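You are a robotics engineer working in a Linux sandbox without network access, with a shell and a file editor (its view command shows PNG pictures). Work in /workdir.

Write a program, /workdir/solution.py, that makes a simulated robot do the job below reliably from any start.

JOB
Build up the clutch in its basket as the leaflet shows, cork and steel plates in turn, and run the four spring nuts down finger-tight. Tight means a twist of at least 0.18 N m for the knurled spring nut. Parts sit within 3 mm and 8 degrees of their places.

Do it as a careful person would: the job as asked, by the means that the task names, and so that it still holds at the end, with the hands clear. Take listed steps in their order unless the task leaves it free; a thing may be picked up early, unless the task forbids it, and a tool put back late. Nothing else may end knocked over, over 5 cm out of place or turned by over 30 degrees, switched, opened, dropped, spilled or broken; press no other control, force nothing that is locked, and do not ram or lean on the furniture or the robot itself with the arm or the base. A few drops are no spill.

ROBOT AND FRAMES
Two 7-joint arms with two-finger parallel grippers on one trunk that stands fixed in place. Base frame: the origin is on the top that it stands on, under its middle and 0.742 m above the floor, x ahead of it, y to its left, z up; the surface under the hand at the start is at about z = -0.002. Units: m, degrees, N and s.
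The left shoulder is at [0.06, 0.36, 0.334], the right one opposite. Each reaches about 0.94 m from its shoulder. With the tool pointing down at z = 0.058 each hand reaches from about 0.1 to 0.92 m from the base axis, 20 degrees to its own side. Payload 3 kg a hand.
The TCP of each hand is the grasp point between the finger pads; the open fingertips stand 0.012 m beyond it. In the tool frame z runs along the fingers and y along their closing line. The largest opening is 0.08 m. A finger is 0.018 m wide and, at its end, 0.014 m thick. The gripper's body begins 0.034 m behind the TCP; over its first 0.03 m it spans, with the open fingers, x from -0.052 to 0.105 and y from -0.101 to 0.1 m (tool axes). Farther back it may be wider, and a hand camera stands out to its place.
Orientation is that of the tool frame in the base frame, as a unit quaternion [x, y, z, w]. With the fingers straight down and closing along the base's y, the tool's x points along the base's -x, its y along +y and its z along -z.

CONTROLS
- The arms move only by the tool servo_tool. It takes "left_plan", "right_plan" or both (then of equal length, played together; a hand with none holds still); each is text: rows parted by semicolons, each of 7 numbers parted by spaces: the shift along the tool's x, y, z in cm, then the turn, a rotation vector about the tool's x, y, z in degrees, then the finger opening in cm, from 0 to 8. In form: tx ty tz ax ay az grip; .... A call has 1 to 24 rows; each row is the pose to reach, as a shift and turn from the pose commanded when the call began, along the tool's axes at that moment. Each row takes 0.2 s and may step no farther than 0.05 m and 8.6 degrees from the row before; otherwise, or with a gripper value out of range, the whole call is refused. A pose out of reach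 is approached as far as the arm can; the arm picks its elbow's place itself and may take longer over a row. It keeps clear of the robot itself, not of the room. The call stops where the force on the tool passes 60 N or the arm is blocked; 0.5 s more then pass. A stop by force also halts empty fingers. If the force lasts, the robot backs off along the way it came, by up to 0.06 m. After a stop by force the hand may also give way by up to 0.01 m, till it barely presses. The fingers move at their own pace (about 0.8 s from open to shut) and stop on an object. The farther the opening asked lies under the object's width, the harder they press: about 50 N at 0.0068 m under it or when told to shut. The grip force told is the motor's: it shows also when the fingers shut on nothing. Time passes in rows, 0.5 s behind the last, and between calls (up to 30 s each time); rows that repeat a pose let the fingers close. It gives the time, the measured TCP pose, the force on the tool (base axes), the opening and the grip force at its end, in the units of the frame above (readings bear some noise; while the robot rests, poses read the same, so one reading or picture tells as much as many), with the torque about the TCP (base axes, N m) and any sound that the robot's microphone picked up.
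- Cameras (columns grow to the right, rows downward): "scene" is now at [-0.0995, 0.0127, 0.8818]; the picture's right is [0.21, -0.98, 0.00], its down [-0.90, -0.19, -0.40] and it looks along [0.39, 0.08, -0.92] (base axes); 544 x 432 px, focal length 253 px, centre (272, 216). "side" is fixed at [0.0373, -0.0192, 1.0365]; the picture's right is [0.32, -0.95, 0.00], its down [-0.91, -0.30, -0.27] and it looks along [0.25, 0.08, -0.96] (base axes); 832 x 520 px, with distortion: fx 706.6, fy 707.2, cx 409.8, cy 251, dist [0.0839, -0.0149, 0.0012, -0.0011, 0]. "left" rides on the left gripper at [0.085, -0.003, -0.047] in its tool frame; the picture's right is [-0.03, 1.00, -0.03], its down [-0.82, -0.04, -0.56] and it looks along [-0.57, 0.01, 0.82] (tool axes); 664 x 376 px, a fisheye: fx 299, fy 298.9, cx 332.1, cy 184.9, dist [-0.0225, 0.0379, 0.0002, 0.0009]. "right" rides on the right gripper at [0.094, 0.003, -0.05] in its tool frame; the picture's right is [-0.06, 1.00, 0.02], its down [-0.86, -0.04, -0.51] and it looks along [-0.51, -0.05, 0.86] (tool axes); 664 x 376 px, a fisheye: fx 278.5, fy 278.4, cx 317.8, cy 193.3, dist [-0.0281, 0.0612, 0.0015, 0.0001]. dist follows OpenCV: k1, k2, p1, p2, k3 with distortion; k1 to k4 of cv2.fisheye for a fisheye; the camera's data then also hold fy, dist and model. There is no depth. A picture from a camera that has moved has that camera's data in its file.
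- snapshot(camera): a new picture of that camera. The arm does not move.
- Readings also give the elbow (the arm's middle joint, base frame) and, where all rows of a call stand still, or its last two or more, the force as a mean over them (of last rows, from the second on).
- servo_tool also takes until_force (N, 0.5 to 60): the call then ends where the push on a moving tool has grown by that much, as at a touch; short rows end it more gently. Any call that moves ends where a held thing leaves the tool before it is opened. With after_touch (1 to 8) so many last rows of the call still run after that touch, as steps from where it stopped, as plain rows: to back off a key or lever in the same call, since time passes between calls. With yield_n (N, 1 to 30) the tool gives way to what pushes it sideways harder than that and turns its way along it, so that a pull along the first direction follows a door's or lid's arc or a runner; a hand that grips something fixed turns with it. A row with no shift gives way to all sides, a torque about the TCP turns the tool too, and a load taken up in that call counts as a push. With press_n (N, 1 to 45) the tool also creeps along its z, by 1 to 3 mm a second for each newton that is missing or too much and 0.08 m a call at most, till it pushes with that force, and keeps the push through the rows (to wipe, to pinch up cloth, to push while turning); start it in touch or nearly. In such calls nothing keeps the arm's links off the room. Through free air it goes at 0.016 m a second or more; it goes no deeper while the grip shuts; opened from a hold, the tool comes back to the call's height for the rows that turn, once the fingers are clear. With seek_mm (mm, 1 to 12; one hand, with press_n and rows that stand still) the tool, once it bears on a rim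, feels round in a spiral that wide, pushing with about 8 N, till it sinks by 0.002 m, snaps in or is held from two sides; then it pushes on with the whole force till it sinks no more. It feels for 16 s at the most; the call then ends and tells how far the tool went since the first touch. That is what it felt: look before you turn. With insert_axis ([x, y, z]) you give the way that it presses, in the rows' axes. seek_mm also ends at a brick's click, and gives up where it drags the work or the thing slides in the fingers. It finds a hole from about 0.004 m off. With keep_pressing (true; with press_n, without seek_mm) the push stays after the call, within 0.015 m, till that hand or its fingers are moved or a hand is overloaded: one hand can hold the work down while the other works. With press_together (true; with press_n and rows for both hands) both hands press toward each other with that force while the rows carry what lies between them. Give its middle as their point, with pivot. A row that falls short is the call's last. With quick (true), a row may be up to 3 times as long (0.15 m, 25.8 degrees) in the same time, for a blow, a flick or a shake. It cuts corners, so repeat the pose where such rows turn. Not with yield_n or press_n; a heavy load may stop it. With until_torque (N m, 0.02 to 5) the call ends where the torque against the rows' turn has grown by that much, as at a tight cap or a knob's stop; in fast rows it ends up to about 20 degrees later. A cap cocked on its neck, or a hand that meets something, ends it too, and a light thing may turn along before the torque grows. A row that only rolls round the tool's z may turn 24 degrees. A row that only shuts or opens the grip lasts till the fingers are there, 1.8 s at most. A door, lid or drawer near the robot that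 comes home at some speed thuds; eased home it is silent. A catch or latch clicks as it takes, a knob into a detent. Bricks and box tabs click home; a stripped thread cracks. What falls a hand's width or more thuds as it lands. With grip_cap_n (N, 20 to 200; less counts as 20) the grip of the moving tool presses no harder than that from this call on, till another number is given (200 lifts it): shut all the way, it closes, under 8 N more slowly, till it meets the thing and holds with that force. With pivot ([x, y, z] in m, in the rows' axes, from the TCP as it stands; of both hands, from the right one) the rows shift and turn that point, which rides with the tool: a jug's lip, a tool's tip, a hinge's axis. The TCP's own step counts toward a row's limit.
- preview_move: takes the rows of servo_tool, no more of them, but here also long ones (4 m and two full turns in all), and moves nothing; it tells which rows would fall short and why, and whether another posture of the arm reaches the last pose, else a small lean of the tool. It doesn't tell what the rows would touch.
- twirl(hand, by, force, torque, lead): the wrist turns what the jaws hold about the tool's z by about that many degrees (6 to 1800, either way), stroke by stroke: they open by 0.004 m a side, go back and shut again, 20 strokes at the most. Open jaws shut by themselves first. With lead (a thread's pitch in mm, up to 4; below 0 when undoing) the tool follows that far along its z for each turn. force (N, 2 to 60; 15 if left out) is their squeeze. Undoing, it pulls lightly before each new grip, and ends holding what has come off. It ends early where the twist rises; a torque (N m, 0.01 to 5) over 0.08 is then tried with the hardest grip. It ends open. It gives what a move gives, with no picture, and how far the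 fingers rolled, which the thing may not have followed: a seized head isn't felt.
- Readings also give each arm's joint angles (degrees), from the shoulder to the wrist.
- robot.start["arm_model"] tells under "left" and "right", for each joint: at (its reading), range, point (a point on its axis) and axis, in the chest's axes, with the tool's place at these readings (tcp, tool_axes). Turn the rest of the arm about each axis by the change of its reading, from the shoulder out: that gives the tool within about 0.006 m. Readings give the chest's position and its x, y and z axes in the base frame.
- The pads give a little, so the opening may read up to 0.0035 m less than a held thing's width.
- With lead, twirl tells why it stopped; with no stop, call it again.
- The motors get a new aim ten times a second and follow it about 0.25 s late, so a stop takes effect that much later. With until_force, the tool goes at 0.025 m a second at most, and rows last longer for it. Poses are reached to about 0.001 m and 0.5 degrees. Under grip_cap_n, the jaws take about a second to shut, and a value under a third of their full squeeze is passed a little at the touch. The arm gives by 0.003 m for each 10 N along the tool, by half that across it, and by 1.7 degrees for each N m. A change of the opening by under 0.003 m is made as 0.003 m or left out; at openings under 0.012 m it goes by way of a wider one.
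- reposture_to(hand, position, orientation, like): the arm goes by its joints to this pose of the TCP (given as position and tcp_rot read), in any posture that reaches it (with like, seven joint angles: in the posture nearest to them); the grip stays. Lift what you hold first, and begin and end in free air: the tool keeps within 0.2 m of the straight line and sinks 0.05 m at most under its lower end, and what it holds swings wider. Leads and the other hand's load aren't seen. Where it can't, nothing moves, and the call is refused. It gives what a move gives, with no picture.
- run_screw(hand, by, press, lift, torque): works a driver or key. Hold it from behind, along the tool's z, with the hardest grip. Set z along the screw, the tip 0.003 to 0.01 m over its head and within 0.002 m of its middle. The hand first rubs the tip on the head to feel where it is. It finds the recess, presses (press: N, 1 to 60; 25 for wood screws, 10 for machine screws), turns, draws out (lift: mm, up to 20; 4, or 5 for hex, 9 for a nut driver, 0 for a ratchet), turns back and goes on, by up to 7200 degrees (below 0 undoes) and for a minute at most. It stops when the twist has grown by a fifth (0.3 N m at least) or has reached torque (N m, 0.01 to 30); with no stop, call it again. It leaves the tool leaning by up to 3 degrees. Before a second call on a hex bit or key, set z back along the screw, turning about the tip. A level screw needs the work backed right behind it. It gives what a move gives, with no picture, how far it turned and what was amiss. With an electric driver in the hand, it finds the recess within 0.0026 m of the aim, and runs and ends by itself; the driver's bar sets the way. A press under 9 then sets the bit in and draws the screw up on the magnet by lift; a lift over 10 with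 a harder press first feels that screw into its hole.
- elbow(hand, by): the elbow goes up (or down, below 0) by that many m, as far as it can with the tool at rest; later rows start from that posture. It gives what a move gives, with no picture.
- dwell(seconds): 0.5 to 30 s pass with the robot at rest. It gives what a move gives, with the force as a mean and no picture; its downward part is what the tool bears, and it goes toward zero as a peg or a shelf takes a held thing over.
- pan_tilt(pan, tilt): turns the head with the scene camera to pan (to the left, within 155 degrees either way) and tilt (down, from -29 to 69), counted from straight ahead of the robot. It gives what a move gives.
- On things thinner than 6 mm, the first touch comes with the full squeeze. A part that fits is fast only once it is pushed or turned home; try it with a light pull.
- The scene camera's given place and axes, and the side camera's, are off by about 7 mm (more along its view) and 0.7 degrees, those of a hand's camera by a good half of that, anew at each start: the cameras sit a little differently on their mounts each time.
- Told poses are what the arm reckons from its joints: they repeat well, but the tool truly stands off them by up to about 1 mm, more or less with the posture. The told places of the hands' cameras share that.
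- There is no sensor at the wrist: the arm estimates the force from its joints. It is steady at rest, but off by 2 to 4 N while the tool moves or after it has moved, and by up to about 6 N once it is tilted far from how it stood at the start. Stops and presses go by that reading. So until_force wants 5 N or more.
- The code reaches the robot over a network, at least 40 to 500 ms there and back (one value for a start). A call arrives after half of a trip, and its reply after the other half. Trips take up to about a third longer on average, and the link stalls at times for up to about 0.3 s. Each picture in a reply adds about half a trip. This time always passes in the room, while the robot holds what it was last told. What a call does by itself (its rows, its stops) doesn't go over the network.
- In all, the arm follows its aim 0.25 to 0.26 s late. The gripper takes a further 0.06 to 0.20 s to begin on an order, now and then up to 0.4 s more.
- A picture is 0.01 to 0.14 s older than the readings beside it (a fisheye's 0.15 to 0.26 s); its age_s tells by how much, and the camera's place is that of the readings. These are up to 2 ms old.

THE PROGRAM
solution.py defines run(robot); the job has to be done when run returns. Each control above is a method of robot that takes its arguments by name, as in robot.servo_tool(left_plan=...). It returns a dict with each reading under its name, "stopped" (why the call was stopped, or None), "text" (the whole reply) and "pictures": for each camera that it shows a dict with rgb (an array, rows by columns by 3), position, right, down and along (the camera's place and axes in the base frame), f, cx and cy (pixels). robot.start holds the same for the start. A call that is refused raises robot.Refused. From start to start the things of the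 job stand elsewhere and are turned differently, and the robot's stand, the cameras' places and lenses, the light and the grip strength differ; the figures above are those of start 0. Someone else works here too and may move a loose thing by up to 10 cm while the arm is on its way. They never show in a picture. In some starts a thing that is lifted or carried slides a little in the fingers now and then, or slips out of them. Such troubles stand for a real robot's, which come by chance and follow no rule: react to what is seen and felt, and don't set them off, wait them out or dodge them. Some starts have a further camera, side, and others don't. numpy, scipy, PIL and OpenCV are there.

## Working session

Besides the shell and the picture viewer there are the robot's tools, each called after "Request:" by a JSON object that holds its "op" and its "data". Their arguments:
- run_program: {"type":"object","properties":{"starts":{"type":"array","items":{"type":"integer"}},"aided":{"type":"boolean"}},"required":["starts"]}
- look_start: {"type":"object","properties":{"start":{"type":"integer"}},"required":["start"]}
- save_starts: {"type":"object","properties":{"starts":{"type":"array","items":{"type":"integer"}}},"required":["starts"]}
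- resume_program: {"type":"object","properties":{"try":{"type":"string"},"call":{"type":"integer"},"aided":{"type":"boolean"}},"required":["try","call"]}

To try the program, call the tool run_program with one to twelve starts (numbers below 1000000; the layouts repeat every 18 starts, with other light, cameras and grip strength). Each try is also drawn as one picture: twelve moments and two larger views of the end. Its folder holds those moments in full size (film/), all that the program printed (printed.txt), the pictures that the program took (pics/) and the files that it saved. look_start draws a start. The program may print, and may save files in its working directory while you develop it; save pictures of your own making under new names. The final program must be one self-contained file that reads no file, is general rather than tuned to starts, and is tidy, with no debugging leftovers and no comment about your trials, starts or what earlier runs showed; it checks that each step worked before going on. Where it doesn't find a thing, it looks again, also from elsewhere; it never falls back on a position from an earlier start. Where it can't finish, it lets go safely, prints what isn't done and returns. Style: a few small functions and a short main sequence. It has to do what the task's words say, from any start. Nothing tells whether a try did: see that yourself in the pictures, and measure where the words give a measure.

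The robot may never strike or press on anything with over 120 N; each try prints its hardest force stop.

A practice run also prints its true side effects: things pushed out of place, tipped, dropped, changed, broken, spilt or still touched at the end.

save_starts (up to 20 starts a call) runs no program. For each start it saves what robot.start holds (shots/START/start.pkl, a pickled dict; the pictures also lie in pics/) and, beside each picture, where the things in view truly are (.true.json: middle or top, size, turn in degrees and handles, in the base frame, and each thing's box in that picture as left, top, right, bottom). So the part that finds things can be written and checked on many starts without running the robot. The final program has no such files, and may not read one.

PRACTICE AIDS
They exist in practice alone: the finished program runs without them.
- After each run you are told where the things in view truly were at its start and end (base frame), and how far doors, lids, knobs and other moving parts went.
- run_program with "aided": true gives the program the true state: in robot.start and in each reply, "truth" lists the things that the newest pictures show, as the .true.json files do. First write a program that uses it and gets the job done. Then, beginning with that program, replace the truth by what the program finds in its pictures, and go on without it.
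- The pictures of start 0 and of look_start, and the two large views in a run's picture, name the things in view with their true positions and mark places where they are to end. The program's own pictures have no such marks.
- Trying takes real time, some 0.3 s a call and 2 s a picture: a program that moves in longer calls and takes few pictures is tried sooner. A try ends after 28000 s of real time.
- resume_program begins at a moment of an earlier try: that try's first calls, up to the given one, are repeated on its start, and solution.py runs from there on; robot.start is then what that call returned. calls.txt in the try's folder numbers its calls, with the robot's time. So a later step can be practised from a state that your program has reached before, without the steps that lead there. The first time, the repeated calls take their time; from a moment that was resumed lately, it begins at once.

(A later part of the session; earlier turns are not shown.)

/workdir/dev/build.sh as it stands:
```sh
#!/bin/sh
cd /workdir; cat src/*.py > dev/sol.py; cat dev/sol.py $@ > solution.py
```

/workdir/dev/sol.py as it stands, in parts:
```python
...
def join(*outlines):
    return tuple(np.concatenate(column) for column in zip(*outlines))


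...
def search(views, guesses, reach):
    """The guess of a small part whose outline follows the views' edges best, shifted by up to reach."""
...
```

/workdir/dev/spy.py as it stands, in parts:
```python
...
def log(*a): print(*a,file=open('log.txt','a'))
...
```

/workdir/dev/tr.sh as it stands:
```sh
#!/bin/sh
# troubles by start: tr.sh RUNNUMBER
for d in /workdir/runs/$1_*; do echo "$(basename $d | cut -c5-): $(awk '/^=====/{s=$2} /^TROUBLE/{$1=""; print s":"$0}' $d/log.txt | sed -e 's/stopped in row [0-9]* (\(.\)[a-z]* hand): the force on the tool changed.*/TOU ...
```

View /workdir/v/a.png

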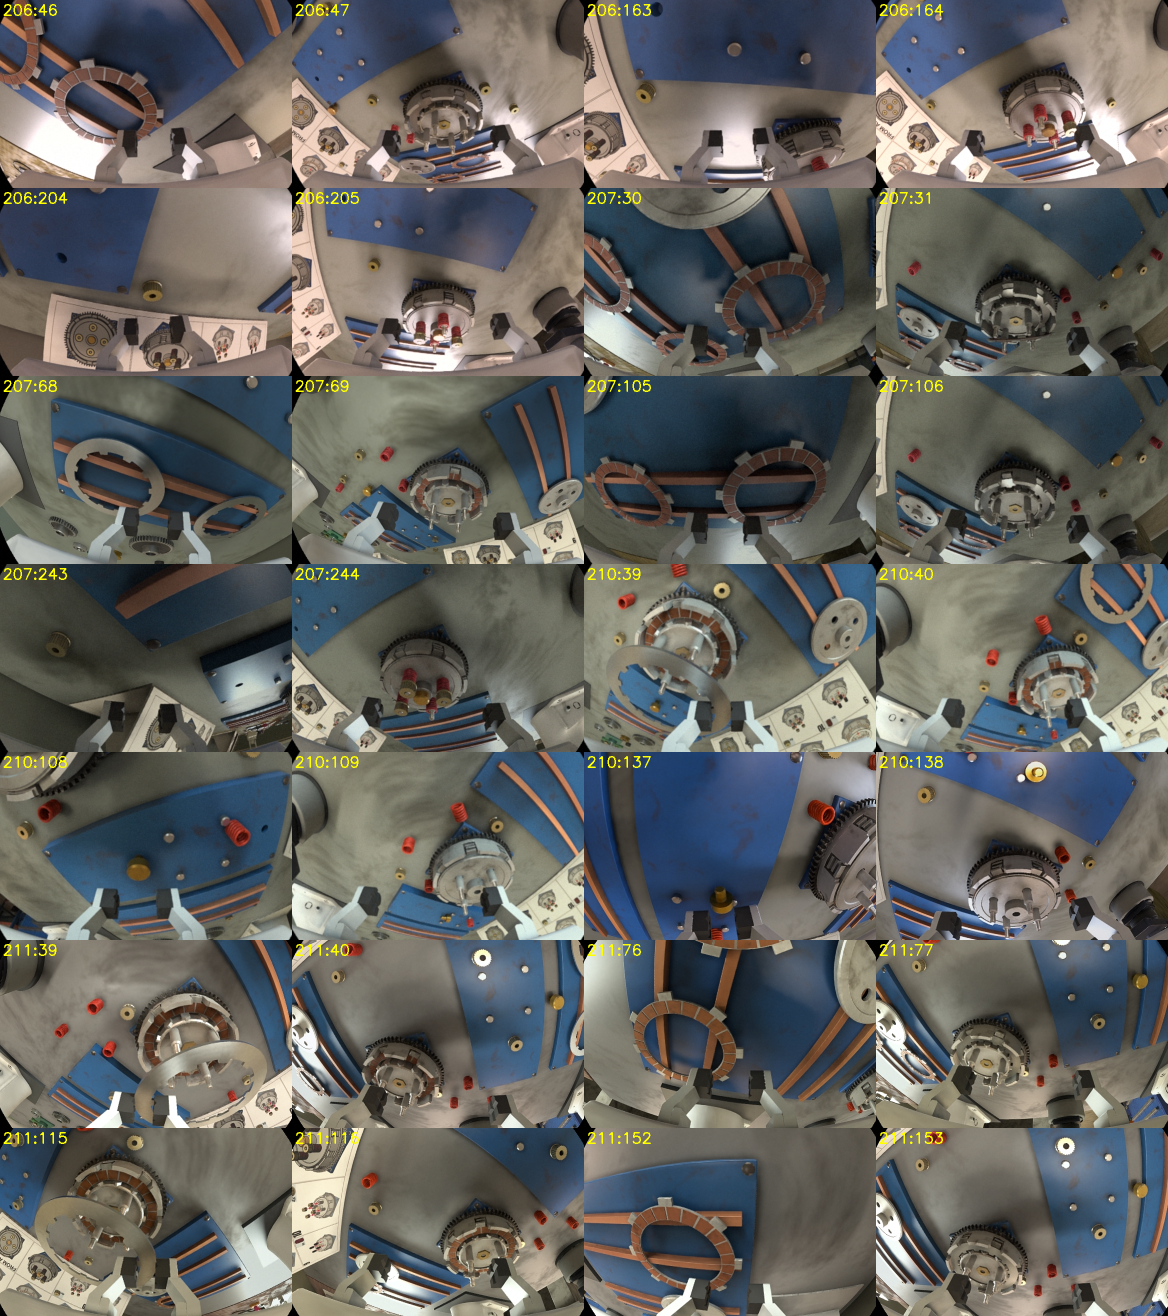

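```bash
cd /workdir && sh dev/build.sh dev/spy.py dev/test8.py; grep -n "^DROP" solution.py
```

```text
1499:DROP=0
```

Request:
{"op": "run_program", "data": {"starts": [207,212,213,214,215,216,217,218,219,220,221,222], "aided": false}}

```text
start 207: the program ran to its end; ended at 2240 s after 1167 calls; force stops 0; side effects: none; picture: runs/044_start207/film.png
truly, at the start (base frame, m): cork-lined plate middle [0.31, 0.205, 0.02], turned -83.0 degrees; toothed steel plate middle [0.294, -0.287, 0.02], turned -88.0 degrees; cork-lined plate middle [0.289, 0.335, 0.02], turned -97.0 degrees; toothed steel plate middle [0.445, -0.294, 0.02], turned -92.0 degrees; cork-lined plate middle [0.442, 0.339, 0.02], turned -85.0 degrees; pressure plate middle [0.446, 0.191, 0.027], turned -90.0 degrees; brass thrust button middle [0.224, -0.113, 0.01], turned 33.0 degrees; clutch spring middle [0.474, 0.052, 0.01], turned 160.0 degrees; clutch spring middle [0.257, -0.035, 0.01], turned -63.0 degrees; clutch spring middle [0.175, -0.187, 0.01], turned 97.0 degrees; clutch spring middle [0.2, -0.009, 0.01], turned 127.0 degrees; knurled spring nut middle [0.169, -0.056, 0.005], turned -5.0 degrees; knurled spring nut middle [0.429, -0.114, 0.02], turned 123.0 degrees; knurled spring nut middle [0.53, -0.205, 0.005], turned -106.0 degrees; knurled spring nut middle [0.171, -0.151, 0.005], turned 1.0 degrees; clutch pack leaflet middle [0.631, 0.018, 0.124], turned -91.0 degrees
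truly, at the end (base frame, m): cork-lined plate middle [0.305, 0.025, 0.028], turned 179.0 degrees; toothed steel plate middle [0.304, 0.025, 0.031], turned -59.0 degrees; cork-lined plate middle [0.305, 0.025, 0.033], turned -136.0 degrees; toothed steel plate middle [0.304, 0.024, 0.036], turned -151.0 degrees; cork-lined plate middle [0.305, 0.025, 0.038], turned -137.0 degrees; pressure plate middle [0.305, 0.024, 0.048], turned -2.0 degrees; brass thrust button middle [0.305, 0.024, 0.055], turned 77.0 degrees; clutch spring middle [0.304, -0.003, 0.054], turned -160.0 degrees; clutch spring middle [0.276, 0.025, 0.054], turned -22.0 degrees; clutch spring middle [0.305, 0.053, 0.054], turned 124.0 degrees; clutch spring middle [0.332, 0.024, 0.054], turned 58.0 degrees; knurled spring nut middle [0.277, 0.025, 0.069], turned 153.0 degrees; knurled spring nut middle [0.332, 0.024, 0.069], turned -51.0 degrees; knurled spring nut middle [0.305, 0.053, 0.069], turned 98.0 degrees; knurled spring nut middle [0.304, -0.003, 0.069], turned 126.0 degrees

start 212: the program ran to its end; ended at 2292 s after 1021 calls; force stops 1, the hardest at 60 N; side effects: none; picture: runs/044_start212/film.png
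truly, at the start (base frame, m): cork-lined plate middle [0.331, 0.3, 0.015], turned -95.0 degrees; toothed steel plate middle [0.294, -0.188, 0.014], turned -105.0 degrees; cork-lined plate middle [0.336, 0.442, 0.015], turned -95.0 degrees; toothed steel plate middle [0.422, -0.195, 0.014], turned -86.0 degrees; cork-lined plate middle [0.478, 0.413, 0.015], turned -81.0 degrees; pressure plate middle [0.478, 0.279, 0.022], turned -101.0 degrees; brass thrust button middle [0.208, 0.201, 0.005], turned 173.0 degrees; clutch spring middle [0.336, -0.055, 0.021], turned 162.0 degrees; clutch spring middle [0.453, 0.045, 0.005], turned 153.0 degrees; clutch spring middle [0.246, -0.26, 0.005], turned -107.0 degrees; clutch spring middle [0.168, -0.035, 0.005], turned -30.0 degrees; knurled spring nut middle [0.414, -0.282, 0.0], turned 174.0 degrees; knurled spring nut middle [0.427, 0.089, 0.0], turned -133.0 degrees; knurled spring nut middle [0.274, 0.066, 0.0], turned 137.0 degrees; knurled spring nut middle [0.515, -0.141, 0.0], turned 120.0 degrees; clutch pack leaflet middle [0.63, 0.105, 0.118], turned -96.0 degrees
truly, at the end (base frame, m): cork-lined plate middle [0.319, 0.127, 0.025], turned -94.0 degrees; toothed steel plate middle [0.32, 0.127, 0.027], turned -155.0 degrees; cork-lined plate middle [0.319, 0.127, 0.03], turned -49.0 degrees; toothed steel plate middle [0.319, 0.127, 0.032], turned -125.0 degrees; cork-lined plate middle [0.32, 0.127, 0.035], turned -50.0 degrees; pressure plate middle [0.319, 0.126, 0.046], turned 175.0 degrees; brass thrust button middle [0.319, 0.126, 0.054], turned 140.0 degrees; clutch spring middle [0.35, 0.124, 0.052], turned 159.0 degrees; clutch spring middle [0.29, 0.129, 0.052], turned -166.0 degrees; clutch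 spring middle [0.322, 0.157, 0.052], turned -36.0 degrees; clutch spring middle [0.317, 0.097, 0.052], turned -96.0 degrees; knurled spring nut middle [0.322, 0.157, 0.068], turned 154.0 degrees; knurled spring nut middle [0.349, 0.124, 0.068], turned -171.0 degrees; knurled spring nut middle [0.29, 0.13, 0.068], turned 152.0 degrees; knurled spring nut middle [0.317, 0.097, 0.068], turned -172.0 degrees

start 213: the program ran to its end; ended at 2709 s after 1449 calls; force stops 0; side effects: none; picture: runs/044_start213/film.png
truly, at the start (base frame, m): cork-lined plate middle [0.273, 0.25, 0.016], turned -92.0 degrees; toothed steel plate middle [0.245, -0.231, 0.015], turned -89.0 degrees; cork-lined plate middle [0.282, 0.394, 0.016], turned -90.0 degrees; toothed steel plate middle [0.376, -0.244, 0.015], turned -100.0 degrees; cork-lined plate middle [0.414, 0.391, 0.016], turned -94.0 degrees; pressure plate middle [0.405, 0.243, 0.023], turned -87.0 degrees; brass thrust button middle [0.29, -0.149, 0.006], turned 131.0 degrees; clutch spring middle [0.343, 0.119, 0.006], turned 33.0 degrees; clutch spring middle [0.144, -0.141, 0.006], turned 4.0 degrees; clutch spring middle [0.488, -0.233, 0.006], turned -55.0 degrees; knurled spring nut middle [0.156, 0.188, 0.001], turned 116.0 degrees; knurled spring nut middle [0.16, -0.025, 0.001], turned -37.0 degrees; knurled spring nut middle [0.284, -0.313, 0.001], turned 79.0 degrees; knurled spring nut middle [0.164, 0.06, 0.001], turned 63.0 degrees; clutch pack leaflet middle [0.586, 0.047, 0.126], turned -94.0 degrees; gear stack leaflet middle [0.559, -0.655, 0.126], turned -93.0 degrees
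truly, at the end (base frame, m): cork-lined plate middle [0.268, 0.084, 0.025], turned -138.0 degrees; toothed steel plate middle [0.269, 0.083, 0.028], turned -33.0 degrees; cork-lined plate middle [0.269, 0.084, 0.03], turned 132.0 degrees; toothed steel plate middle [0.268, 0.084, 0.033], turned 118.0 degrees; cork-lined plate middle [0.269, 0.083, 0.036], turned -48.0 degrees; pressure plate middle [0.269, 0.083, 0.046], turned -93.0 degrees; brass thrust button middle [0.27, 0.083, 0.054], turned 81.0 degrees; clutch spring middle [0.271, 0.113, 0.052], turned -59.0 degrees; clutch spring middle [0.24, 0.085, 0.052], turned 57.0 degrees; clutch spring middle [0.299, 0.082, 0.052], turned -1.0 degrees; clutch spring middle [0.268, 0.054, 0.052], turned -87.0 degrees; knurled spring nut middle [0.298, 0.082, 0.068], turned 17.0 degrees; knurled spring nut middle [0.267, 0.054, 0.068], turned -176.0 degrees; knurled spring nut middle [0.27, 0.113, 0.068], turned 83.0 degrees; knurled spring nut middle [0.239, 0.085, 0.068], turned 22.0 degrees

start 214: the program ran to its end; ended at 2588 s after 1384 calls; force stops 0; side effects: none; picture: runs/044_start214/film.png
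truly, at the start (base frame, m): cork-lined plate middle [0.311, 0.19, 0.015], turned -89.0 degrees; toothed steel plate middle [0.294, -0.279, 0.014], turned -114.0 degrees; cork-lined plate middle [0.31, 0.333, 0.015], turned -107.0 degrees; toothed steel plate middle [0.405, -0.287, 0.014], turned -89.0 degrees; cork-lined plate middle [0.487, 0.343, 0.015], turned -91.0 degrees; pressure plate middle [0.466, 0.171, 0.022], turned -96.0 degrees; brass thrust button middle [0.371, -0.062, 0.005], turned -69.0 degrees; clutch spring middle [0.486, 0.066, 0.005], turned 82.0 degrees; clutch spring middle [0.355, -0.135, 0.02], turned 160.0 degrees; clutch spring middle [0.369, -0.027, 0.005], turned -122.0 degrees; clutch spring middle [0.247, 0.11, 0.005], turned 172.0 degrees; knurled spring nut middle [0.541, -0.216, 0.0], turned 155.0 degrees; knurled spring nut middle [0.298, -0.172, 0.015], turned -40.0 degrees; knurled spring nut middle [0.2, 0.079, 0.0], turned -41.0 degrees; clutch pack leaflet middle [0.626, 0.007, 0.12], turned -95.0 degrees
truly, at the end (base frame, m): cork-lined plate middle [0.312, 0.034, 0.023], turned -139.0 degrees; toothed steel plate middle [0.313, 0.033, 0.026], turned -154.0 degrees; cork-lined plate middle [0.312, 0.034, 0.028], turned -140.0 degrees; toothed steel plate middle [0.312, 0.033, 0.031], turned -126.0 degrees; cork-lined plate middle [0.312, 0.033, 0.033], turned -140.0 degrees; pressure plate middle [0.312, 0.034, 0.043], turned -95.0 degrees; brass thrust button middle [0.312, 0.035, 0.051], turned -120.0 degrees; clutch spring middle [0.315, 0.062, 0.049], turned 132.0 degrees; clutch spring middle [0.31, 0.006, 0.049], turned 169.0 degrees; clutch spring middle [0.284, 0.037, 0.049], turned -83.0 degrees;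 clutch spring middle [0.34, 0.031, 0.049], turned -118.0 degrees; knurled spring nut middle [0.315, 0.062, 0.065], turned -63.0 degrees; knurled spring nut middle [0.34, 0.032, 0.065], turned -55.0 degrees; knurled spring nut middle [0.31, 0.006, 0.065], turned 74.0 degrees; knurled spring nut middle [0.284, 0.036, 0.065], turned 157.0 degrees

start 215: the program ran to its end; ended at 1979 s after 957 calls; force stops 0; side effects: none; picture: runs/044_start215/film.png
truly, at the start (base frame, m): cork-lined plate middle [0.306, 0.24, 0.014], turned -80.0 degrees; toothed steel plate middle [0.267, -0.265, 0.013], turned -89.0 degrees; cork-lined plate middle [0.296, 0.368, 0.014], turned -94.0 degrees; toothed steel plate middle [0.385, -0.276, 0.013], turned -108.0 degrees; cork-lined plate middle [0.457, 0.354, 0.014], turned -88.0 degrees; pressure plate middle [0.435, 0.209, 0.021], turned -96.0 degrees; brass thrust button middle [0.363, 0.005, 0.004], turned -117.0 degrees; clutch spring middle [0.294, -0.186, 0.001], turned 169.0 degrees; clutch spring middle [0.211, 0.011, 0.004], turned 72.0 degrees; clutch spring middle [0.353, 0.08, 0.004], turned -85.0 degrees; clutch spring middle [0.411, 0.021, 0.004], turned -130.0 degrees; knurled spring nut middle [0.407, -0.355, -0.001], turned -167.0 degrees; knurled spring nut middle [0.179, 0.074, -0.001], turned -28.0 degrees; knurled spring nut middle [0.296, -0.038, -0.001], turned -18.0 degrees; knurled spring nut middle [0.229, -0.356, -0.001], turned 55.0 degrees; clutch pack leaflet middle [0.609, 0.038, 0.13], turned -96.0 degrees
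truly, at the end (base frame, m): cork-lined plate middle [0.276, 0.05, 0.023], turned -95.0 degrees; toothed steel plate middle [0.276, 0.049, 0.026], turned -125.0 degrees; cork-lined plate middle [0.276, 0.049, 0.028], turned -139.0 degrees; toothed steel plate middle [0.276, 0.049, 0.031], turned -154.0 degrees; cork-lined plate middle [0.277, 0.05, 0.034], turned -50.0 degrees; pressure plate middle [0.277, 0.05, 0.044], turned -94.0 degrees; brass thrust button middle [0.277, 0.05, 0.052], turned -92.0 degrees; clutch spring middle [0.279, 0.078, 0.05], turned 164.0 degrees; clutch spring middle [0.247, 0.051, 0.05], turned 7.0 degrees; clutch spring middle [0.306, 0.047, 0.05], turned -162.0 degrees; clutch spring middle [0.275, 0.021, 0.05], turned -105.0 degrees; knurled spring nut middle [0.278, 0.079, 0.066], turned 41.0 degrees; knurled spring nut middle [0.305, 0.048, 0.066], turned 85.0 degrees; knurled spring nut middle [0.247, 0.052, 0.066], turned -131.0 degrees; knurled spring nut middle [0.274, 0.021, 0.066], turned -7.0 degrees

start 216: the program ran to its end; ended at 2132 s after 1195 calls; force stops 0; side effects: none; picture: runs/044_start216/film.png
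truly, at the start (base frame, m): cork-lined plate middle [0.244, 0.252, 0.019], turned -91.0 degrees; toothed steel plate middle [0.251, -0.239, 0.018], turned -81.0 degrees; cork-lined plate middle [0.251, 0.387, 0.019], turned -85.0 degrees; toothed steel plate middle [0.362, -0.244, 0.018], turned -106.0 degrees; cork-lined plate middle [0.385, 0.37, 0.019], turned -89.0 degrees; pressure plate middle [0.376, 0.251, 0.025], turned -94.0 degrees; brass thrust button middle [0.424, 0.056, 0.008], turned 25.0 degrees; clutch spring middle [0.315, 0.118, 0.008], turned 43.0 degrees; clutch spring middle [0.165, 0.083, 0.008], turned 96.0 degrees; clutch spring middle [0.407, -0.006, 0.008], turned 95.0 degrees; clutch spring middle [0.228, -0.325, 0.008], turned -78.0 degrees; knurled spring nut middle [0.386, 0.147, 0.004], turned 120.0 degrees; knurled spring nut middle [0.131, -0.199, 0.004], turned 5.0 degrees; knurled spring nut middle [0.439, 0.12, 0.004], turned 47.0 degrees; knurled spring nut middle [0.373, -0.075, 0.018], turned -105.0 degrees; clutch pack leaflet middle [0.572, 0.084, 0.138], turned -91.0 degrees
truly, at the end (base frame, m): cork-lined plate middle [0.247, 0.072, 0.026], turned 134.0 degrees; toothed steel plate middle [0.246, 0.072, 0.029], turned -30.0 degrees; cork-lined plate middle [0.246, 0.073, 0.031], turned -135.0 degrees; toothed steel plate middle [0.246, 0.072, 0.034], turned -60.0 degrees; cork-lined plate middle [0.246, 0.072, 0.036], turned -91.0 degrees; pressure plate middle [0.245, 0.071, 0.046], turned 179.0 degrees; brass thrust button middle [0.245, 0.071, 0.054], turned -67.0 degrees; clutch spring middle [0.218, 0.072, 0.052], turned 17.0 degrees; clutch spring middle [0.274, 0.071, 0.052], turned 111.0 degrees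; clutch spring middle [0.246, 0.044, 0.052], turned 154.0 degrees; clutch spring middle [0.246, 0.1, 0.052], turned -124.0 degrees; knurled spring nut middle [0.218, 0.072, 0.068], turned 70.0 degrees; knurled spring nut middle [0.246, 0.1, 0.068], turned -98.0 degrees; knurled spring nut middle [0.246, 0.044, 0.068], turned -76.0 degrees; knurled spring nut middle [0.274, 0.072, 0.068], turned 131.0 degrees

start 217: the program ran to its end; ended at 1936 s after 907 calls; force stops 0; side effects: none; picture: runs/044_start217/film.png
truly, at the start (base frame, m): cork-lined plate middle [0.242, 0.199, 0.019], turned -83.0 degrees; toothed steel plate middle [0.275, -0.298, 0.018], turned -84.0 degrees; cork-lined plate middle [0.242, 0.337, 0.019], turned -96.0 degrees; toothed steel plate middle [0.429, -0.289, 0.018], turned -94.0 degrees; cork-lined plate middle [0.368, 0.335, 0.019], turned -87.0 degrees; pressure plate middle [0.385, 0.188, 0.026], turned -78.0 degrees; brass thrust button middle [0.438, -0.042, 0.009], turned 7.0 degrees; clutch spring middle [0.342, 0.043, 0.009], turned 75.0 degrees; clutch spring middle [0.396, 0.112, 0.009], turned -18.0 degrees; clutch spring middle [0.294, -0.146, 0.024], turned -11.0 degrees; clutch spring middle [0.154, -0.119, 0.009], turned 170.0 degrees; knurled spring nut middle [0.419, -0.019, 0.004], turned 53.0 degrees; knurled spring nut middle [0.331, -0.071, 0.004], turned -32.0 degrees; knurled spring nut middle [0.514, -0.233, 0.004], turned 133.0 degrees; knurled spring nut middle [0.22, -0.074, 0.004], turned 179.0 degrees; clutch pack leaflet middle [0.579, 0.094, 0.122], turned -87.0 degrees
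truly, at the end (base frame, m): cork-lined plate middle [0.261, 0.015, 0.027], turned -177.0 degrees; toothed steel plate middle [0.261, 0.016, 0.03], turned -58.0 degrees; cork-lined plate middle [0.262, 0.015, 0.032], turned -133.0 degrees; toothed steel plate middle [0.262, 0.016, 0.035], turned -57.0 degrees; cork-lined plate middle [0.262, 0.015, 0.037], turned -43.0 degrees; pressure plate middle [0.262, 0.016, 0.047], turned -87.0 degrees; brass thrust button middle [0.261, 0.016, 0.055], turned 23.0 degrees; clutch spring middle [0.29, 0.017, 0.053], turned -13.0 degrees; clutch spring middle [0.26, 0.043, 0.053], turned -16.0 degrees; clutch spring middle [0.234, 0.014, 0.053], turned -9.0 degrees; clutch spring middle [0.263, -0.013, 0.053], turned 158.0 degrees; knurled spring nut middle [0.26, 0.043, 0.069], turned -70.0 degrees; knurled spring nut middle [0.233, 0.014, 0.069], turned -163.0 degrees; knurled spring nut middle [0.263, -0.013, 0.069], turned -2.0 degrees; knurled spring nut middle [0.289, 0.016, 0.069], turned 1.0 degrees

start 218: the program ran to its end; ended at 1644 s after 882 calls; force stops 0; side effects: none; picture: runs/044_start218/film.png
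truly, at the start (base frame, m): cork-lined plate middle [0.274, 0.19, 0.014], turned -100.0 degrees; toothed steel plate middle [0.244, -0.283, 0.013], turned -103.0 degrees; cork-lined plate middle [0.289, 0.342, 0.014], turned -82.0 degrees; toothed steel plate middle [0.394, -0.292, 0.013], turned -98.0 degrees; cork-lined plate middle [0.44, 0.332, 0.014], turned -80.0 degrees; pressure plate middle [0.427, 0.183, 0.021], turned -96.0 degrees; brass thrust button middle [0.068, -0.115, 0.004], turned -77.0 degrees; clutch spring middle [0.128, 0.063, 0.004], turned 151.0 degrees; clutch spring middle [0.302, -0.179, 0.019], turned -48.0 degrees; clutch spring middle [0.456, -0.19, 0.004], turned -26.0 degrees; clutch spring middle [0.147, -0.045, 0.004], turned 69.0 degrees; knurled spring nut middle [0.363, 0.017, -0.001], turned 19.0 degrees; knurled spring nut middle [0.409, -0.045, -0.001], turned 40.0 degrees; knurled spring nut middle [0.341, 0.107, -0.001], turned -27.0 degrees; knurled spring nut middle [0.386, -0.383, -0.001], turned 84.0 degrees; clutch pack leaflet middle [0.591, -0.082, 0.129], turned -95.0 degrees
truly, at the end (base frame, m): cork-lined plate middle [0.261, 0.029, 0.022], turned -50.0 degrees; toothed steel plate middle [0.262, 0.028, 0.025], turned -65.0 degrees; cork-lined plate middle [0.262, 0.028, 0.027], turned -139.0 degrees; toothed steel plate middle [0.262, 0.029, 0.03], turned -124.0 degrees; cork-lined plate middle [0.262, 0.029, 0.032], turned -4.0 degrees; pressure plate middle [0.262, 0.029, 0.042], turned 86.0 degrees; brass thrust button middle [0.262, 0.03, 0.05], turned 159.0 degrees; clutch spring middle [0.29, 0.027, 0.048], turned -153.0 degrees; clutch spring middle [0.26, 0.001, 0.048], turned -99.0 degrees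; clutch spring middle [0.264, 0.057, 0.048], turned -91.0 degrees; clutch spring middle [0.234, 0.031, 0.048], turned -169.0 degrees; knurled spring nut middle [0.233, 0.031, 0.064], turned -174.0 degrees; knurled spring nut middle [0.259, 0.0, 0.064], turned -125.0 degrees; knurled spring nut middle [0.29, 0.026, 0.064], turned -176.0 degrees; knurled spring nut middle [0.264, 0.057, 0.064], turned -14.0 degrees

start 219: the program ran to its end; ended at 2814 s after 1298 calls; force stops 1, the hardest at 69 N; side effects: none; picture: runs/044_start219/film.png
truly, at the start (base frame, m): cork-lined plate middle [0.267, 0.243, 0.018], turned -79.0 degrees; toothed steel plate middle [0.28, -0.247, 0.017], turned -86.0 degrees; cork-lined plate middle [0.25, 0.388, 0.018], turned -79.0 degrees; toothed steel plate middle [0.438, -0.235, 0.017], turned -79.0 degrees; cork-lined plate middle [0.387, 0.389, 0.018], turned -86.0 degrees; pressure plate middle [0.422, 0.231, 0.025], turned -76.0 degrees; brass thrust button middle [0.418, -0.017, 0.008], turned -113.0 degrees; clutch spring middle [0.283, -0.11, 0.024], turned 62.0 degrees; clutch spring middle [0.201, -0.172, 0.008], turned -70.0 degrees; clutch spring middle [0.394, 0.099, 0.008], turned -134.0 degrees; clutch spring middle [0.525, -0.228, 0.008], turned 40.0 degrees; knurled spring nut middle [0.21, -0.003, 0.003], turned -122.0 degrees; knurled spring nut middle [0.466, -0.1, 0.019], turned -23.0 degrees; knurled spring nut middle [0.485, -0.31, 0.003], turned -115.0 degrees; knurled spring nut middle [0.346, 0.034, 0.003], turned -63.0 degrees; clutch pack leaflet middle [0.61, 0.054, 0.134], turned -87.0 degrees
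truly, at the end (base frame, m): cork-lined plate middle [0.268, 0.065, 0.028], turned -131.0 degrees; toothed steel plate middle [0.268, 0.066, 0.03], turned 154.0 degrees; cork-lined plate middle [0.269, 0.066, 0.033], turned 4.0 degrees; toothed steel plate middle [0.268, 0.065, 0.036], turned 154.0 degrees; cork-lined plate middle [0.268, 0.066, 0.038], turned -41.0 degrees; pressure plate middle [0.269, 0.066, 0.049], turned -176.0 degrees; brass thrust button middle [0.269, 0.066, 0.057], turned -155.0 degrees; clutch spring middle [0.239, 0.064, 0.055], turned 65.0 degrees; clutch spring middle [0.266, 0.096, 0.055], turned -81.0 degrees; clutch spring middle [0.299, 0.068, 0.055], turned 154.0 degrees; clutch spring middle [0.271, 0.036, 0.055], turned 44.0 degrees; knurled spring nut middle [0.239, 0.063, 0.072], turned 149.0 degrees; knurled spring nut middle [0.267, 0.095, 0.072], turned -86.0 degrees; knurled spring nut middle [0.271, 0.036, 0.072], turned -141.0 degrees; knurled spring nut middle [0.299, 0.067, 0.072], turned 171.0 degrees

start 220: the program ran to its end; ended at 2163 s after 1145 calls; force stops 0; side effects: none; picture: runs/044_start220/film.png
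truly, at the start (base frame, m): cork-lined plate middle [0.301, 0.194, 0.017], turned -90.0 degrees; toothed steel plate middle [0.242, -0.297, 0.016], turned -92.0 degrees; cork-lined plate middle [0.305, 0.344, 0.017], turned -102.0 degrees; toothed steel plate middle [0.399, -0.316, 0.016], turned -109.0 degrees; cork-lined plate middle [0.445, 0.293, 0.017], turned -101.0 degrees; pressure plate middle [0.436, 0.174, 0.024], turned -101.0 degrees; brass thrust button middle [0.412, 0.026, 0.007], turned 7.0 degrees; clutch spring middle [0.243, -0.378, 0.007], turned -22.0 degrees; clutch spring middle [0.389, -0.228, 0.004], turned -5.0 degrees; clutch spring middle [0.287, -0.086, 0.007], turned -81.0 degrees; clutch spring middle [0.178, -0.049, 0.007], turned 180.0 degrees; knurled spring nut middle [0.163, -0.2, 0.002], turned -137.0 degrees; knurled spring nut middle [0.136, -0.16, 0.002], turned 74.0 degrees; knurled spring nut middle [0.155, 0.097, 0.002], turned 162.0 degrees; knurled spring nut middle [0.146, -0.003, 0.002], turned -6.0 degrees; clutch pack leaflet middle [0.604, -0.051, 0.135], turned -98.0 degrees
truly, at the end (base frame, m): cork-lined plate middle [0.283, 0.01, 0.025], turned 128.0 degrees; toothed steel plate middle [0.283, 0.011, 0.028], turned -38.0 degrees; cork-lined plate middle [0.283, 0.01, 0.035], turned 83.0 degrees; toothed steel plate middle [0.284, 0.011, 0.033], turned -66.0 degrees; cork-lined plate middle [0.284, 0.01, 0.03], turned 82.0 degrees; pressure plate middle [0.284, 0.011, 0.045], turned -97.0 degrees; brass thrust button middle [0.284, 0.011, 0.053], turned 5.0 degrees; clutch spring middle [0.287, 0.038, 0.051], turned 29.0 degrees; clutch spring middle [0.28, -0.017, 0.051], turned -132.0 degrees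; clutch spring middle [0.255, 0.014, 0.051], turned 2.0 degrees; clutch spring middle [0.312, 0.007, 0.051], turned 166.0 degrees; knurled spring nut middle [0.287, 0.038, 0.067], turned 51.0 degrees; knurled spring nut middle [0.28, -0.017, 0.067], turned -83.0 degrees; knurled spring nut middle [0.311, 0.007, 0.067], turned -147.0 degrees; knurled spring nut middle [0.256, 0.014, 0.067], turned -89.0 degrees

start 221: the program ran to its end; ended at 2047 s after 1121 calls; force stops 1, the hardest at 60 N; side effects: none; picture: runs/044_start221/film.png
truly, at the start (base frame, m): cork-lined plate middle [0.257, 0.152, 0.018], turned -89.0 degrees; toothed steel plate middle [0.314, -0.328, 0.017], turned -87.0 degrees; cork-lined plate middle [0.262, 0.286, 0.018], turned -92.0 degrees; toothed steel plate middle [0.439, -0.317, 0.017], turned -87.0 degrees; cork-lined plate middle [0.381, 0.281, 0.018], turned -87.0 degrees; pressure plate middle [0.402, 0.138, 0.025], turned -82.0 degrees; brass thrust button middle [0.224, -0.212, 0.007], turned -150.0 degrees; clutch spring middle [0.53, -0.256, 0.007], turned 115.0 degrees; clutch spring middle [0.533, -0.358, 0.007], turned 154.0 degrees; clutch spring middle [0.434, -0.077, 0.007], turned -149.0 degrees; clutch spring middle [0.471, -0.129, 0.022], turned 46.0 degrees; knurled spring nut middle [0.246, 0.039, 0.003], turned -95.0 degrees; knurled spring nut middle [0.368, 0.046, 0.003], turned 93.0 degrees; knurled spring nut middle [0.44, 0.018, 0.003], turned 119.0 degrees; knurled spring nut middle [0.376, -0.003, 0.003], turned -42.0 degrees; clutch pack leaflet middle [0.619, 0.004, 0.128], turned -86.0 degrees
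truly, at the end (base frame, m): cork-lined plate middle [0.293, -0.019, 0.026], turned -86.0 degrees; toothed steel plate middle [0.292, -0.019, 0.028], turned -147.0 degrees; cork-lined plate middle [0.293, -0.018, 0.031], turned 139.0 degrees; toothed steel plate middle [0.293, -0.018, 0.033], turned -146.0 degrees; cork-lined plate middle [0.293, -0.018, 0.036], turned 139.0 degrees; pressure plate middle [0.292, -0.018, 0.046], turned -176.0 degrees; brass thrust button middle [0.293, -0.018, 0.053], turned -116.0 degrees; clutch spring middle [0.291, 0.01, 0.051], turned -167.0 degrees; clutch spring middle [0.295, -0.046, 0.051], turned -113.0 degrees; clutch spring middle [0.321, -0.016, 0.051], turned -145.0 degrees; clutch spring middle [0.265, -0.021, 0.051], turned 99.0 degrees; knurled spring nut middle [0.291, 0.009, 0.067], turned -114.0 degrees; knurled spring nut middle [0.265, -0.02, 0.067], turned -6.0 degrees; knurled spring nut middle [0.295, -0.046, 0.067], turned 93.0 degrees; knurled spring nut middle [0.321, -0.017, 0.067], turned -142.0 degrees

start 222: the program ran to its end; ended at 1795 s after 963 calls; force stops 0; side effects: none; picture: runs/044_start222/film.png
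truly, at the start (base frame, m): cork-lined plate middle [0.296, 0.17, 0.014], turned -82.0 degrees; toothed steel plate middle [0.289, -0.314, 0.013], turned -83.0 degrees; cork-lined plate middle [0.308, 0.312, 0.014], turned -90.0 degrees; toothed steel plate middle [0.464, -0.314, 0.013], turned -85.0 degrees; cork-lined plate middle [0.438, 0.304, 0.014], turned -93.0 degrees; pressure plate middle [0.428, 0.165, 0.021], turned -97.0 degrees; brass thrust button middle [0.461, -0.057, 0.004], turned 60.0 degrees; clutch spring middle [0.403, -0.175, 0.02], turned -167.0 degrees; clutch spring middle [0.215, -0.095, 0.004], turned 5.0 degrees; clutch spring middle [0.341, -0.087, 0.004], turned -150.0 degrees; clutch spring middle [0.307, -0.134, 0.02], turned 56.0 degrees; knurled spring nut middle [0.227, 0.021, -0.001], turned 157.0 degrees; knurled spring nut middle [0.462, 0.035, -0.001], turned 94.0 degrees; knurled spring nut middle [0.191, 0.062, -0.001], turned -170.0 degrees; knurled spring nut middle [0.207, -0.152, -0.001], turned 77.0 degrees; clutch pack leaflet middle [0.641, 0.013, 0.134], turned -89.0 degrees
truly, at the end (base frame, m): cork-lined plate middle [0.304, -0.002, 0.023], turned -44.0 degrees; toothed steel plate middle [0.303, -0.003, 0.026], turned -88.0 degrees; cork-lined plate middle [0.303, -0.002, 0.029], turned -44.0 degrees; toothed steel plate middle [0.303, -0.002, 0.031], turned -149.0 degrees; cork-lined plate middle [0.303, -0.002, 0.034], turned 46.0 degrees; pressure plate middle [0.303, -0.002, 0.044], turned -89.0 degrees; brass thrust button middle [0.303, -0.002, 0.052], turned 61.0 degrees; clutch spring middle [0.304, -0.031, 0.05], turned -151.0 degrees; clutch spring middle [0.274, -0.002, 0.05], turned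 -12.0 degrees; clutch spring middle [0.333, -0.001, 0.05], turned -149.0 degrees; clutch spring middle [0.304, 0.028, 0.05], turned 57.0 degrees; knurled spring nut middle [0.333, -0.002, 0.067], turned -167.0 degrees; knurled spring nut middle [0.303, 0.027, 0.067], turned 19.0 degrees; knurled spring nut middle [0.274, -0.003, 0.067], turned -81.0 degrees; knurled spring nut middle [0.304, -0.032, 0.067], turned -139.0 degrees
```

```bash
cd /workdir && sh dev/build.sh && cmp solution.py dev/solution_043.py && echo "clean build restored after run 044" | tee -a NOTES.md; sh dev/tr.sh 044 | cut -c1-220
```

```text
clean build restored after run 044
start207: 1:steel plate slipped out;
start212: 4:cork plate sits wrong in the fingers;11:jaws came off the nut;
start213: 2x8:spring has moved;2x10:spring has moved;10: inway;
start214: 2:cork plate slipped out;2:jaws missed the cork plate;2x4:cork plate slipped out;
start215: 14:right hand fell short;
start216: 2x4:cork plate slipped out;6:thrust button has moved;
start217: 
start218: 
start219: 3:steel plate slipped out;4:cork plate sits wrong in the fingers;4:cork plate slipped out;7:spring has moved;
start220: 6:thrust button has moved;
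start221: 2:cork plate slipped out;11:jaws came off the nut;13:spring nut slipped out;
start222: 
```

```bash
cd /workdir; for s in 207 212 213 214 215 216 217 218 219 220 221 222; do echo "== $s grip $(grep until_torque runs/044_start$s/log.txt | sed -n 3p | sed 's/.* w[0-9.]* \([0-9.]*\) .*/\1/')"; grep TWIST runs/044_start$s/log.txt | cut -c9-; done; for s in 212 221; do echo "== $s"; grep -B5 -A3 "came off" runs/044_start$s/log.txt | cut -c1-300; done; echo == 219; grep -n -i "force.*N" runs/044_start219/log.txt | grep -v "touch" | cut -c1-330 | head -5
```

```text
== 207 grip 42.2
 ...........T...,,,,,,,,,T,,,T,,,,,,,,,,tt
 .............T.,,,,,,T,,,T,,,,,T,T,,,,,tt
 .............T.,,,,,,,,,T,,,,,,,,,T,,,,tt
 ............T..,,T,T,TT
== 212 grip 48.2
 ....
 .......TT
 ...........TT
 ...........TT
 ...........TT
== 213 grip 51.5
 ..........TT
 ..........TT
 ..........TT
 ..........TT
== 214 grip 33.3
 ..............T,,,,T,TT
 ..............TT
 ...............,T,TT
 ..............T,T,T,,,T,T,,,,T,T,,TT
== 215 grip 36.4
 ...............,TT
 ..............TT
 ...............TT
 ...............,,TT
== 216 grip 64.2
 ..........TT
 .....T....TT
 ..........TT
 ..........TT
== 217 grip 59.7
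 ...........TT
 ..........TT
 ......T....T.TT
 ...........TT
== 218 grip 38.9
 ............TT
 ............TT
 ............TT
 ............TT
== 219 grip 62.8
 ............TT
 .........T...TT
 ............TT
 ......T...T.TT
== 220 grip 41.0
 ..........TT
 ...............,,,,,,,,,,,T,,,T,T,,,,,,tt
 ............TT
 ...........T...,TT
== 221 grip 67.3
 ......
 .....T.TT
 ...........TT
 ...........TT
 ............T.TT
== 222 grip 32.5
 ............T..,,T,,,,T,,,,,,,,,T,,,,,,tt
 ...........T..T,,,,,T,,,,,,TT
 ............TT
 ...........TT
== 212
  #708 t1543 servo l  [289.4 130.2  80.7] h-0.2 [ 0.34 -0.23] F [0.1, 2.0, 0.2] Mz -0.09 w25.3 0.0 [ 26   0  18 169   0  10  45]  
  #709 t1546 servo l {'until_torque': 0.4} [290.  129.6  80.4] h179.7 [0.23 0.11] F [0.4, 1.0, -0.3] Mz -0.15 w17.4 48.2 [  23    0   22  169   -2   11 -134]  
  #710 t1549 servo l  [289.5 129.5  80.9] h0.1 [ 0.   -0.11] F [0.7, 3.0, -0.3] Mz -0.09 w25.3 0.1 [ 26   0  19 169  -1  11  46]  
  #711 t1551 servo l {'until_torque': 0.4} [289.5 129.7  81. ] h0.0 [0. 0.] F [0.3, 2.4, 0.3] Mz -0.07 w16.6 47.4 [ 26   0  19 169  -1  11  46] the force on the tool passed its limit at 60 N (the readings are from after the stop) 
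  #712 t1552 servo l  [289.5 129.7  81. ] h0.0 [0. 0.] F [1.1, 2.7, -0.7] Mz -0.02 w25.6 0.0 [ 26   0  19 169  -1  11  46]  
TROUBLE the jaws came off the nut
   TWIST ....
  #713 t1554 servo l  [289.6 129.7 116.2] h0.0 [ 0.   -0.11] F [0.5, 1.6, -1.1] Mz -0.12 w25.6 0.0 [ 29  -9  19 170   9  19  39]  
  #714 preview_move every row is in reach
== 221
  #702 t1258 servo r  [321.3 -15.9  78.2] h-171.5 [0.11 0.12] F [-0.8, 0.2, -0.5] Mz 0.08 w24.1 0.1 [  31   13   19  150  -14   18 -126]  
  #703 t1262 servo r {'until_torque': 0.4} [319.9 -16.4  77.5] h7.9 [-0.03  0.46] F [-4.0, -0.9, 1.9] Mz -0.06 w16.1 66.8 [ 64  12 -10 150   8  18  39]  
  #704 t1265 servo r  [320.9 -15.7  78.4] h-171.9 [ 0.02 -0.23] F [-0.9, -0.3, 0.0] Mz -0.12 w24.1 0.0 [  30   13   21  150  -14   19 -125]  
  #705 t1266 servo r {'until_torque': 0.4} [320.8 -15.8  78.7] h-172.0 [ 0.02 -0.23] F [-1.8, 0.0, 0.7] Mz -0.04 w15.3 66.6 [  30   13   21  150  -14   19 -125] the force on the tool passed its limit at 60 N (the readings are from after the stop) 
  #706 t1268 servo r  [320.8 -15.8  78.6] h-172.0 [ 0.02 -0.23] F [-1.7, 1.2, 0.3] Mz 0.0 w24.4 0.0 [  30   13   21  150  -14   19 -125]  
TROUBLE the jaws came off the nut
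   TWIST ......
  #707 t1269 servo r  [320.5 -16.1 113.8] h-172.0 [ 0.01 -0.11] F [-1.2, 0.0, -0.7] Mz -0.12 w24.4 0.1 [  27    7   25  150   -7   24 -130]  
  #708 preview_move every row is in reach
== 219
134:  #123 t266 servo r {'until_force': 7} [302.6 104.5  52.8] h139.0 [ 0.58 -0.09] F [-0.9, 0.0, 1.2] Mz -0.11 w16.7 63.2 [ 46  27  14 132 -17  23 -65] the force on the tool changed by as much as was asked 
173:  #155 t340 servo l {'until_force': 7} [ 235.  -236.7   27.4] h-101.1 [0. 0.] F [-0.2, -1.1, 2.8] Mz 0.1 w24.0 0.1 [ 68  40   5 109  -7  31 -23] the force on the tool changed by as much as was asked 
185:  #164 t361 servo l {'until_force': 7} [298.8 100.4  54.8] h138.9 [ 0.52 -0.56] F [0.4, 0.2, 0.0] Mz -0.07 w13.8 63.3 [  36   10    8  163  -12    8 -165] the force on the tool changed by as much as was asked 
228:  #200 t456 servo r {'until_force': 7} [291.3 361.4  28.8] h55.9 [ 0.21 -0.15] F [-2.0, -1.7, 1.5] Mz -0.08 w27.8 0.1 [70 62  4 67 -4 52 18] the force on the tool changed by as much as was asked 
241:  #210 t478 servo r {'until_force': 7} [301.7 104.9  52.6] h139.7 [ 0.1 -0.4] F [0.3, 0.7, 2.0] Mz -0.22 w17.3 62.9 [ 45  27  15 131 -17  23 -66] the force on the tool changed by as much as was asked 
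```

```bash
cd /workdir && grep -n -B12 -A8 "passed its limit" runs/044_start219/log.txt | cut -c1-260; python3 - <<'EOF'
import re,glob
for f in sorted(glob.glob('runs/044_start*/log.txt')+glob.glob('runs/039_start*/log.txt')):
    out=[];h=None;cur=[]
    for l in open(f):
        m=re.search(r'\] h(-?[\d.]+) ',l)
        if 'TWIST' in l: out.append(' '.join(cur));cur=[]
        if not m or '#' not in l: continue
        hh=float(m[1])
        if 'until_torque' in l:
            t=(h-hh+90)%360-90
            cur.append(('%.0f'%t) if 'torque' in l.split(']')[-1] else '.')
        h=hh
    print(f[5:17]); [print('   ',o.replace('. ','.')) for o in out]
EOF
```

```text
382-  #337 t738 servo l {'until_force': 7} [ 391.7 -231.    22.5] h-93.6 [ 0.08 -0.08] F [0.5, -0.7, -0.5] Mz -0.09 w24.6 0.1 [ 43  50  19  94 -23  40 -19]  
383-  #338 t740 servo l {'grip_cap_n': 200} [ 391.9 -231.    22.9] h-93.6 [ 0.08 -0.08] F [0.7, -0.8, -0.2] Mz -0.11 w13.8 63.0 [ 43  50  19  94 -23  40 -19]  
384-   GRIP steel [ 437 -234   17] t0 s13.3 w13.8 [-0.13 45.66  7.37] h-120.0 ax[-0.08 -0.08] s1.083
385-  #339 t743 servo l {'until_force': 20} [ 391.9 -230.6   48.5] h-93.6 [ 0.08 -0.08] F [2.7, -1.3, -1.5] Mz -0.03 w13.8 63.8 [ 43  48  20  95 -22  42 -20]  
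386-  #340 t744 servo l  [ 391.4 -230.9  119.6] h-93.7 [ 0.08 -0.08] F [1.8, 0.8, -1.2] Mz -0.01 w13.8 63.3 [ 41  40  23  96 -20  48 -21]  
387-  #341 preview_move every row is in reach
388-  #342 t750 servo l  [298.2  99.8 119.8] h138.8 [ 0.32 -0.12] F [1.6, 0.5, -0.9] Mz 0.09 w13.8 63.0 [  -1   -9   53  164   18   22 -186]  
389-  #343 pic 84 left
390-   fit steel_outline 1 [ 0.09 -0.14  0.32] [-0.09 -0.07  0.17] 0.62
391-   HELD steel plate pic 84 [ 0.03 45.71  7.04] h-120.2 ax[-0.2 -0.1] s1.083 []
392-  #344 t753 servo l {'until_force': 12} [298.9 100.2  92.4] h138.8 [ 0.21 -0.08] F [2.1, -0.1, 0.6] Mz 0.1 w13.8 63.2 [  -9    1   55  164   -5   15 -170]  
393-  #345 t754 servo l  [298.7 100.2  91.2] h138.8 [ 0.21 -0.08] F [2.8, -0.1, 1.1] Mz 0.13 w13.8 63.4 [  -9    2   55  164   -6   15 -169]  
394:  #346 t759 servo l {'until_force': 7} [298.4  99.9  54.9] h138.8 [ 0.28 -0.23] F [2.2, -1.0, 0.8] Mz 0.08 w13.8 63.0 [   5   13   33  161  -40   11 -145] the force on the tool passed its limit at 69 N (the readings are from after the stop) 
395-   IN [ 0.04 -0.18 47.29] h-104.8 ax[-0.11 -0.15] s1.000
396-  #347 t761 servo l  [298.4  99.9  54.8] h138.8 [ 0.28 -0.23] F [1.9, -0.4, 1.5] Mz 0.08 w34.0 0.0 [   5   13   33  161  -40   11 -145]  
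397-  #348 t762 servo l  [298.7 100.1 120. ] h138.8 [ 0.21 -0.08] F [1.7, 0.2, -0.4] Mz 0.11 w34.0 0.0 [  -3   -9   55  164   19   22 -187]  
398-  #349 t764 servo l  [297.8  99.8 190.3] h138.9 [0.25 0.03] F [1.7, -1.6, -0.5] Mz -0.02 w79.9 0.1 [   6  -26   46  162   29   40 -194]  
399-  #350 t769 servo l  [319.9   0.2 230.3] h-89.8 [0.08 0.24] F [1.1, 0.5, 0.0] Mz 0.12 w79.9 0.1 [-24 -38  77 142  45  58 -69]  
400-  #351 t772 repos l  [320.1  -0.1 230.1] h-90.0 [-0.08  0.08] F [1.8, -0.9, 0.9] Mz -0.01 w79.9 0.1 [ 53  -9   2 146   0  43 -36]  
401-  #352 preview_move every row is in reach
402-  #353 t776 servo l  [303.1 126.3 119.5] h-119.7 [ 0.02 -0.26] F [0.8, 0.5, 0.4] Mz -0.08 w79.9 0.0 [ 50  -8  -7 168  -2  20 -75]  
039_start56/
    ............114 7
    ............129 2
    ............123 6
    ............127 3
039_start57/
    ............93 14
    ............115 11
    ............124 30
    ............138 6
039_start58/
    ..........168 52
    ...........79 14
    ...........8 9
    ...........8 6
039_start59/
    ...........177 18
    ...........158 15
    ............26 14
    ...........164 10
039_start60/
    ...........29 48
    ...........126 4
    ...........117 21
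    ...........134 7
039_start61/
    ...........78 4
    ...........90 6
    ...........112 22
    ...........99 7
039_start62/
    ............71 ......35 28
    ..........180 .........................14 ..7 .6 .3 .7 4
    .............89 ..44 .........50 ...........50 3
    ......58 ......33 ........21 31
039_start63/
    ...........92 2
    ...........76 15
    ...........89 7
    ...........108 14
039_start65/
    ...........106 104
    ...........8 23
    ..........80 15
    ..........107 15
039_start67/
    .........161 9
    .56 ........112 28
    .........178 8
    ..........4 9
039_start68/
    ...........154 38
    ....
    ........173 5
    ............21 14
    ...........168 40
039_start70/
    ..............40 6
    ..............55 8
    ..............46 7
    ..............46 12
044_start207
    ...........67 ............29 ...14 ..........7 6
    .............10 .......11 ...18 .....20 .13 .....4 6
    .............180 ..........9 .........13 ....8 4
    ............42 ....23 .12 .24 21
044_start212
    .....
    .......142 6
    ...........175 5
    ...........157 16
    ...........172 5
044_start213
    ..........63 14
    ..........69 10
    ..........74 16
    ..........68 10
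044_start214
    ..............42 ....44 .17 9
    ..............110 12
    ................20 .14 19
    ..............43 .30 .45 ...41 .25 ....36 .12 ..47 27
044_start215
    ................24 11
    ..............123 34
    ...............49 10
    .................24 15
044_start216
    ..........58 4
    .....80 ....154 7
    ..........56 14
    ..........52 6
044_start217
    ...........17 18
    ..........148 8
    ......93 ....72 .7 5
    ...........11 29
044_start218
    ............101 28
    ............114 17
    ............169 124
    ............118 45
044_start219
    ............32 72
    .........82 ...101 16
    ............165 48
    ......146 ...158 .163 15
044_start220
    ..........164 23
    ..........................24 ...32 .20 ......31 11
    ............95 8
    ...........31 ....36 43
044_start221
    .......
    .....175 .26 26
    ...........156 70
    ...........180 60
    ............180 .4 38
044_start222
    ............97 ....28 ....29 .........26 ......3 4
    ...........170 ..128 .....29 ......37 30
    ............84 75
    ...........145 68
```

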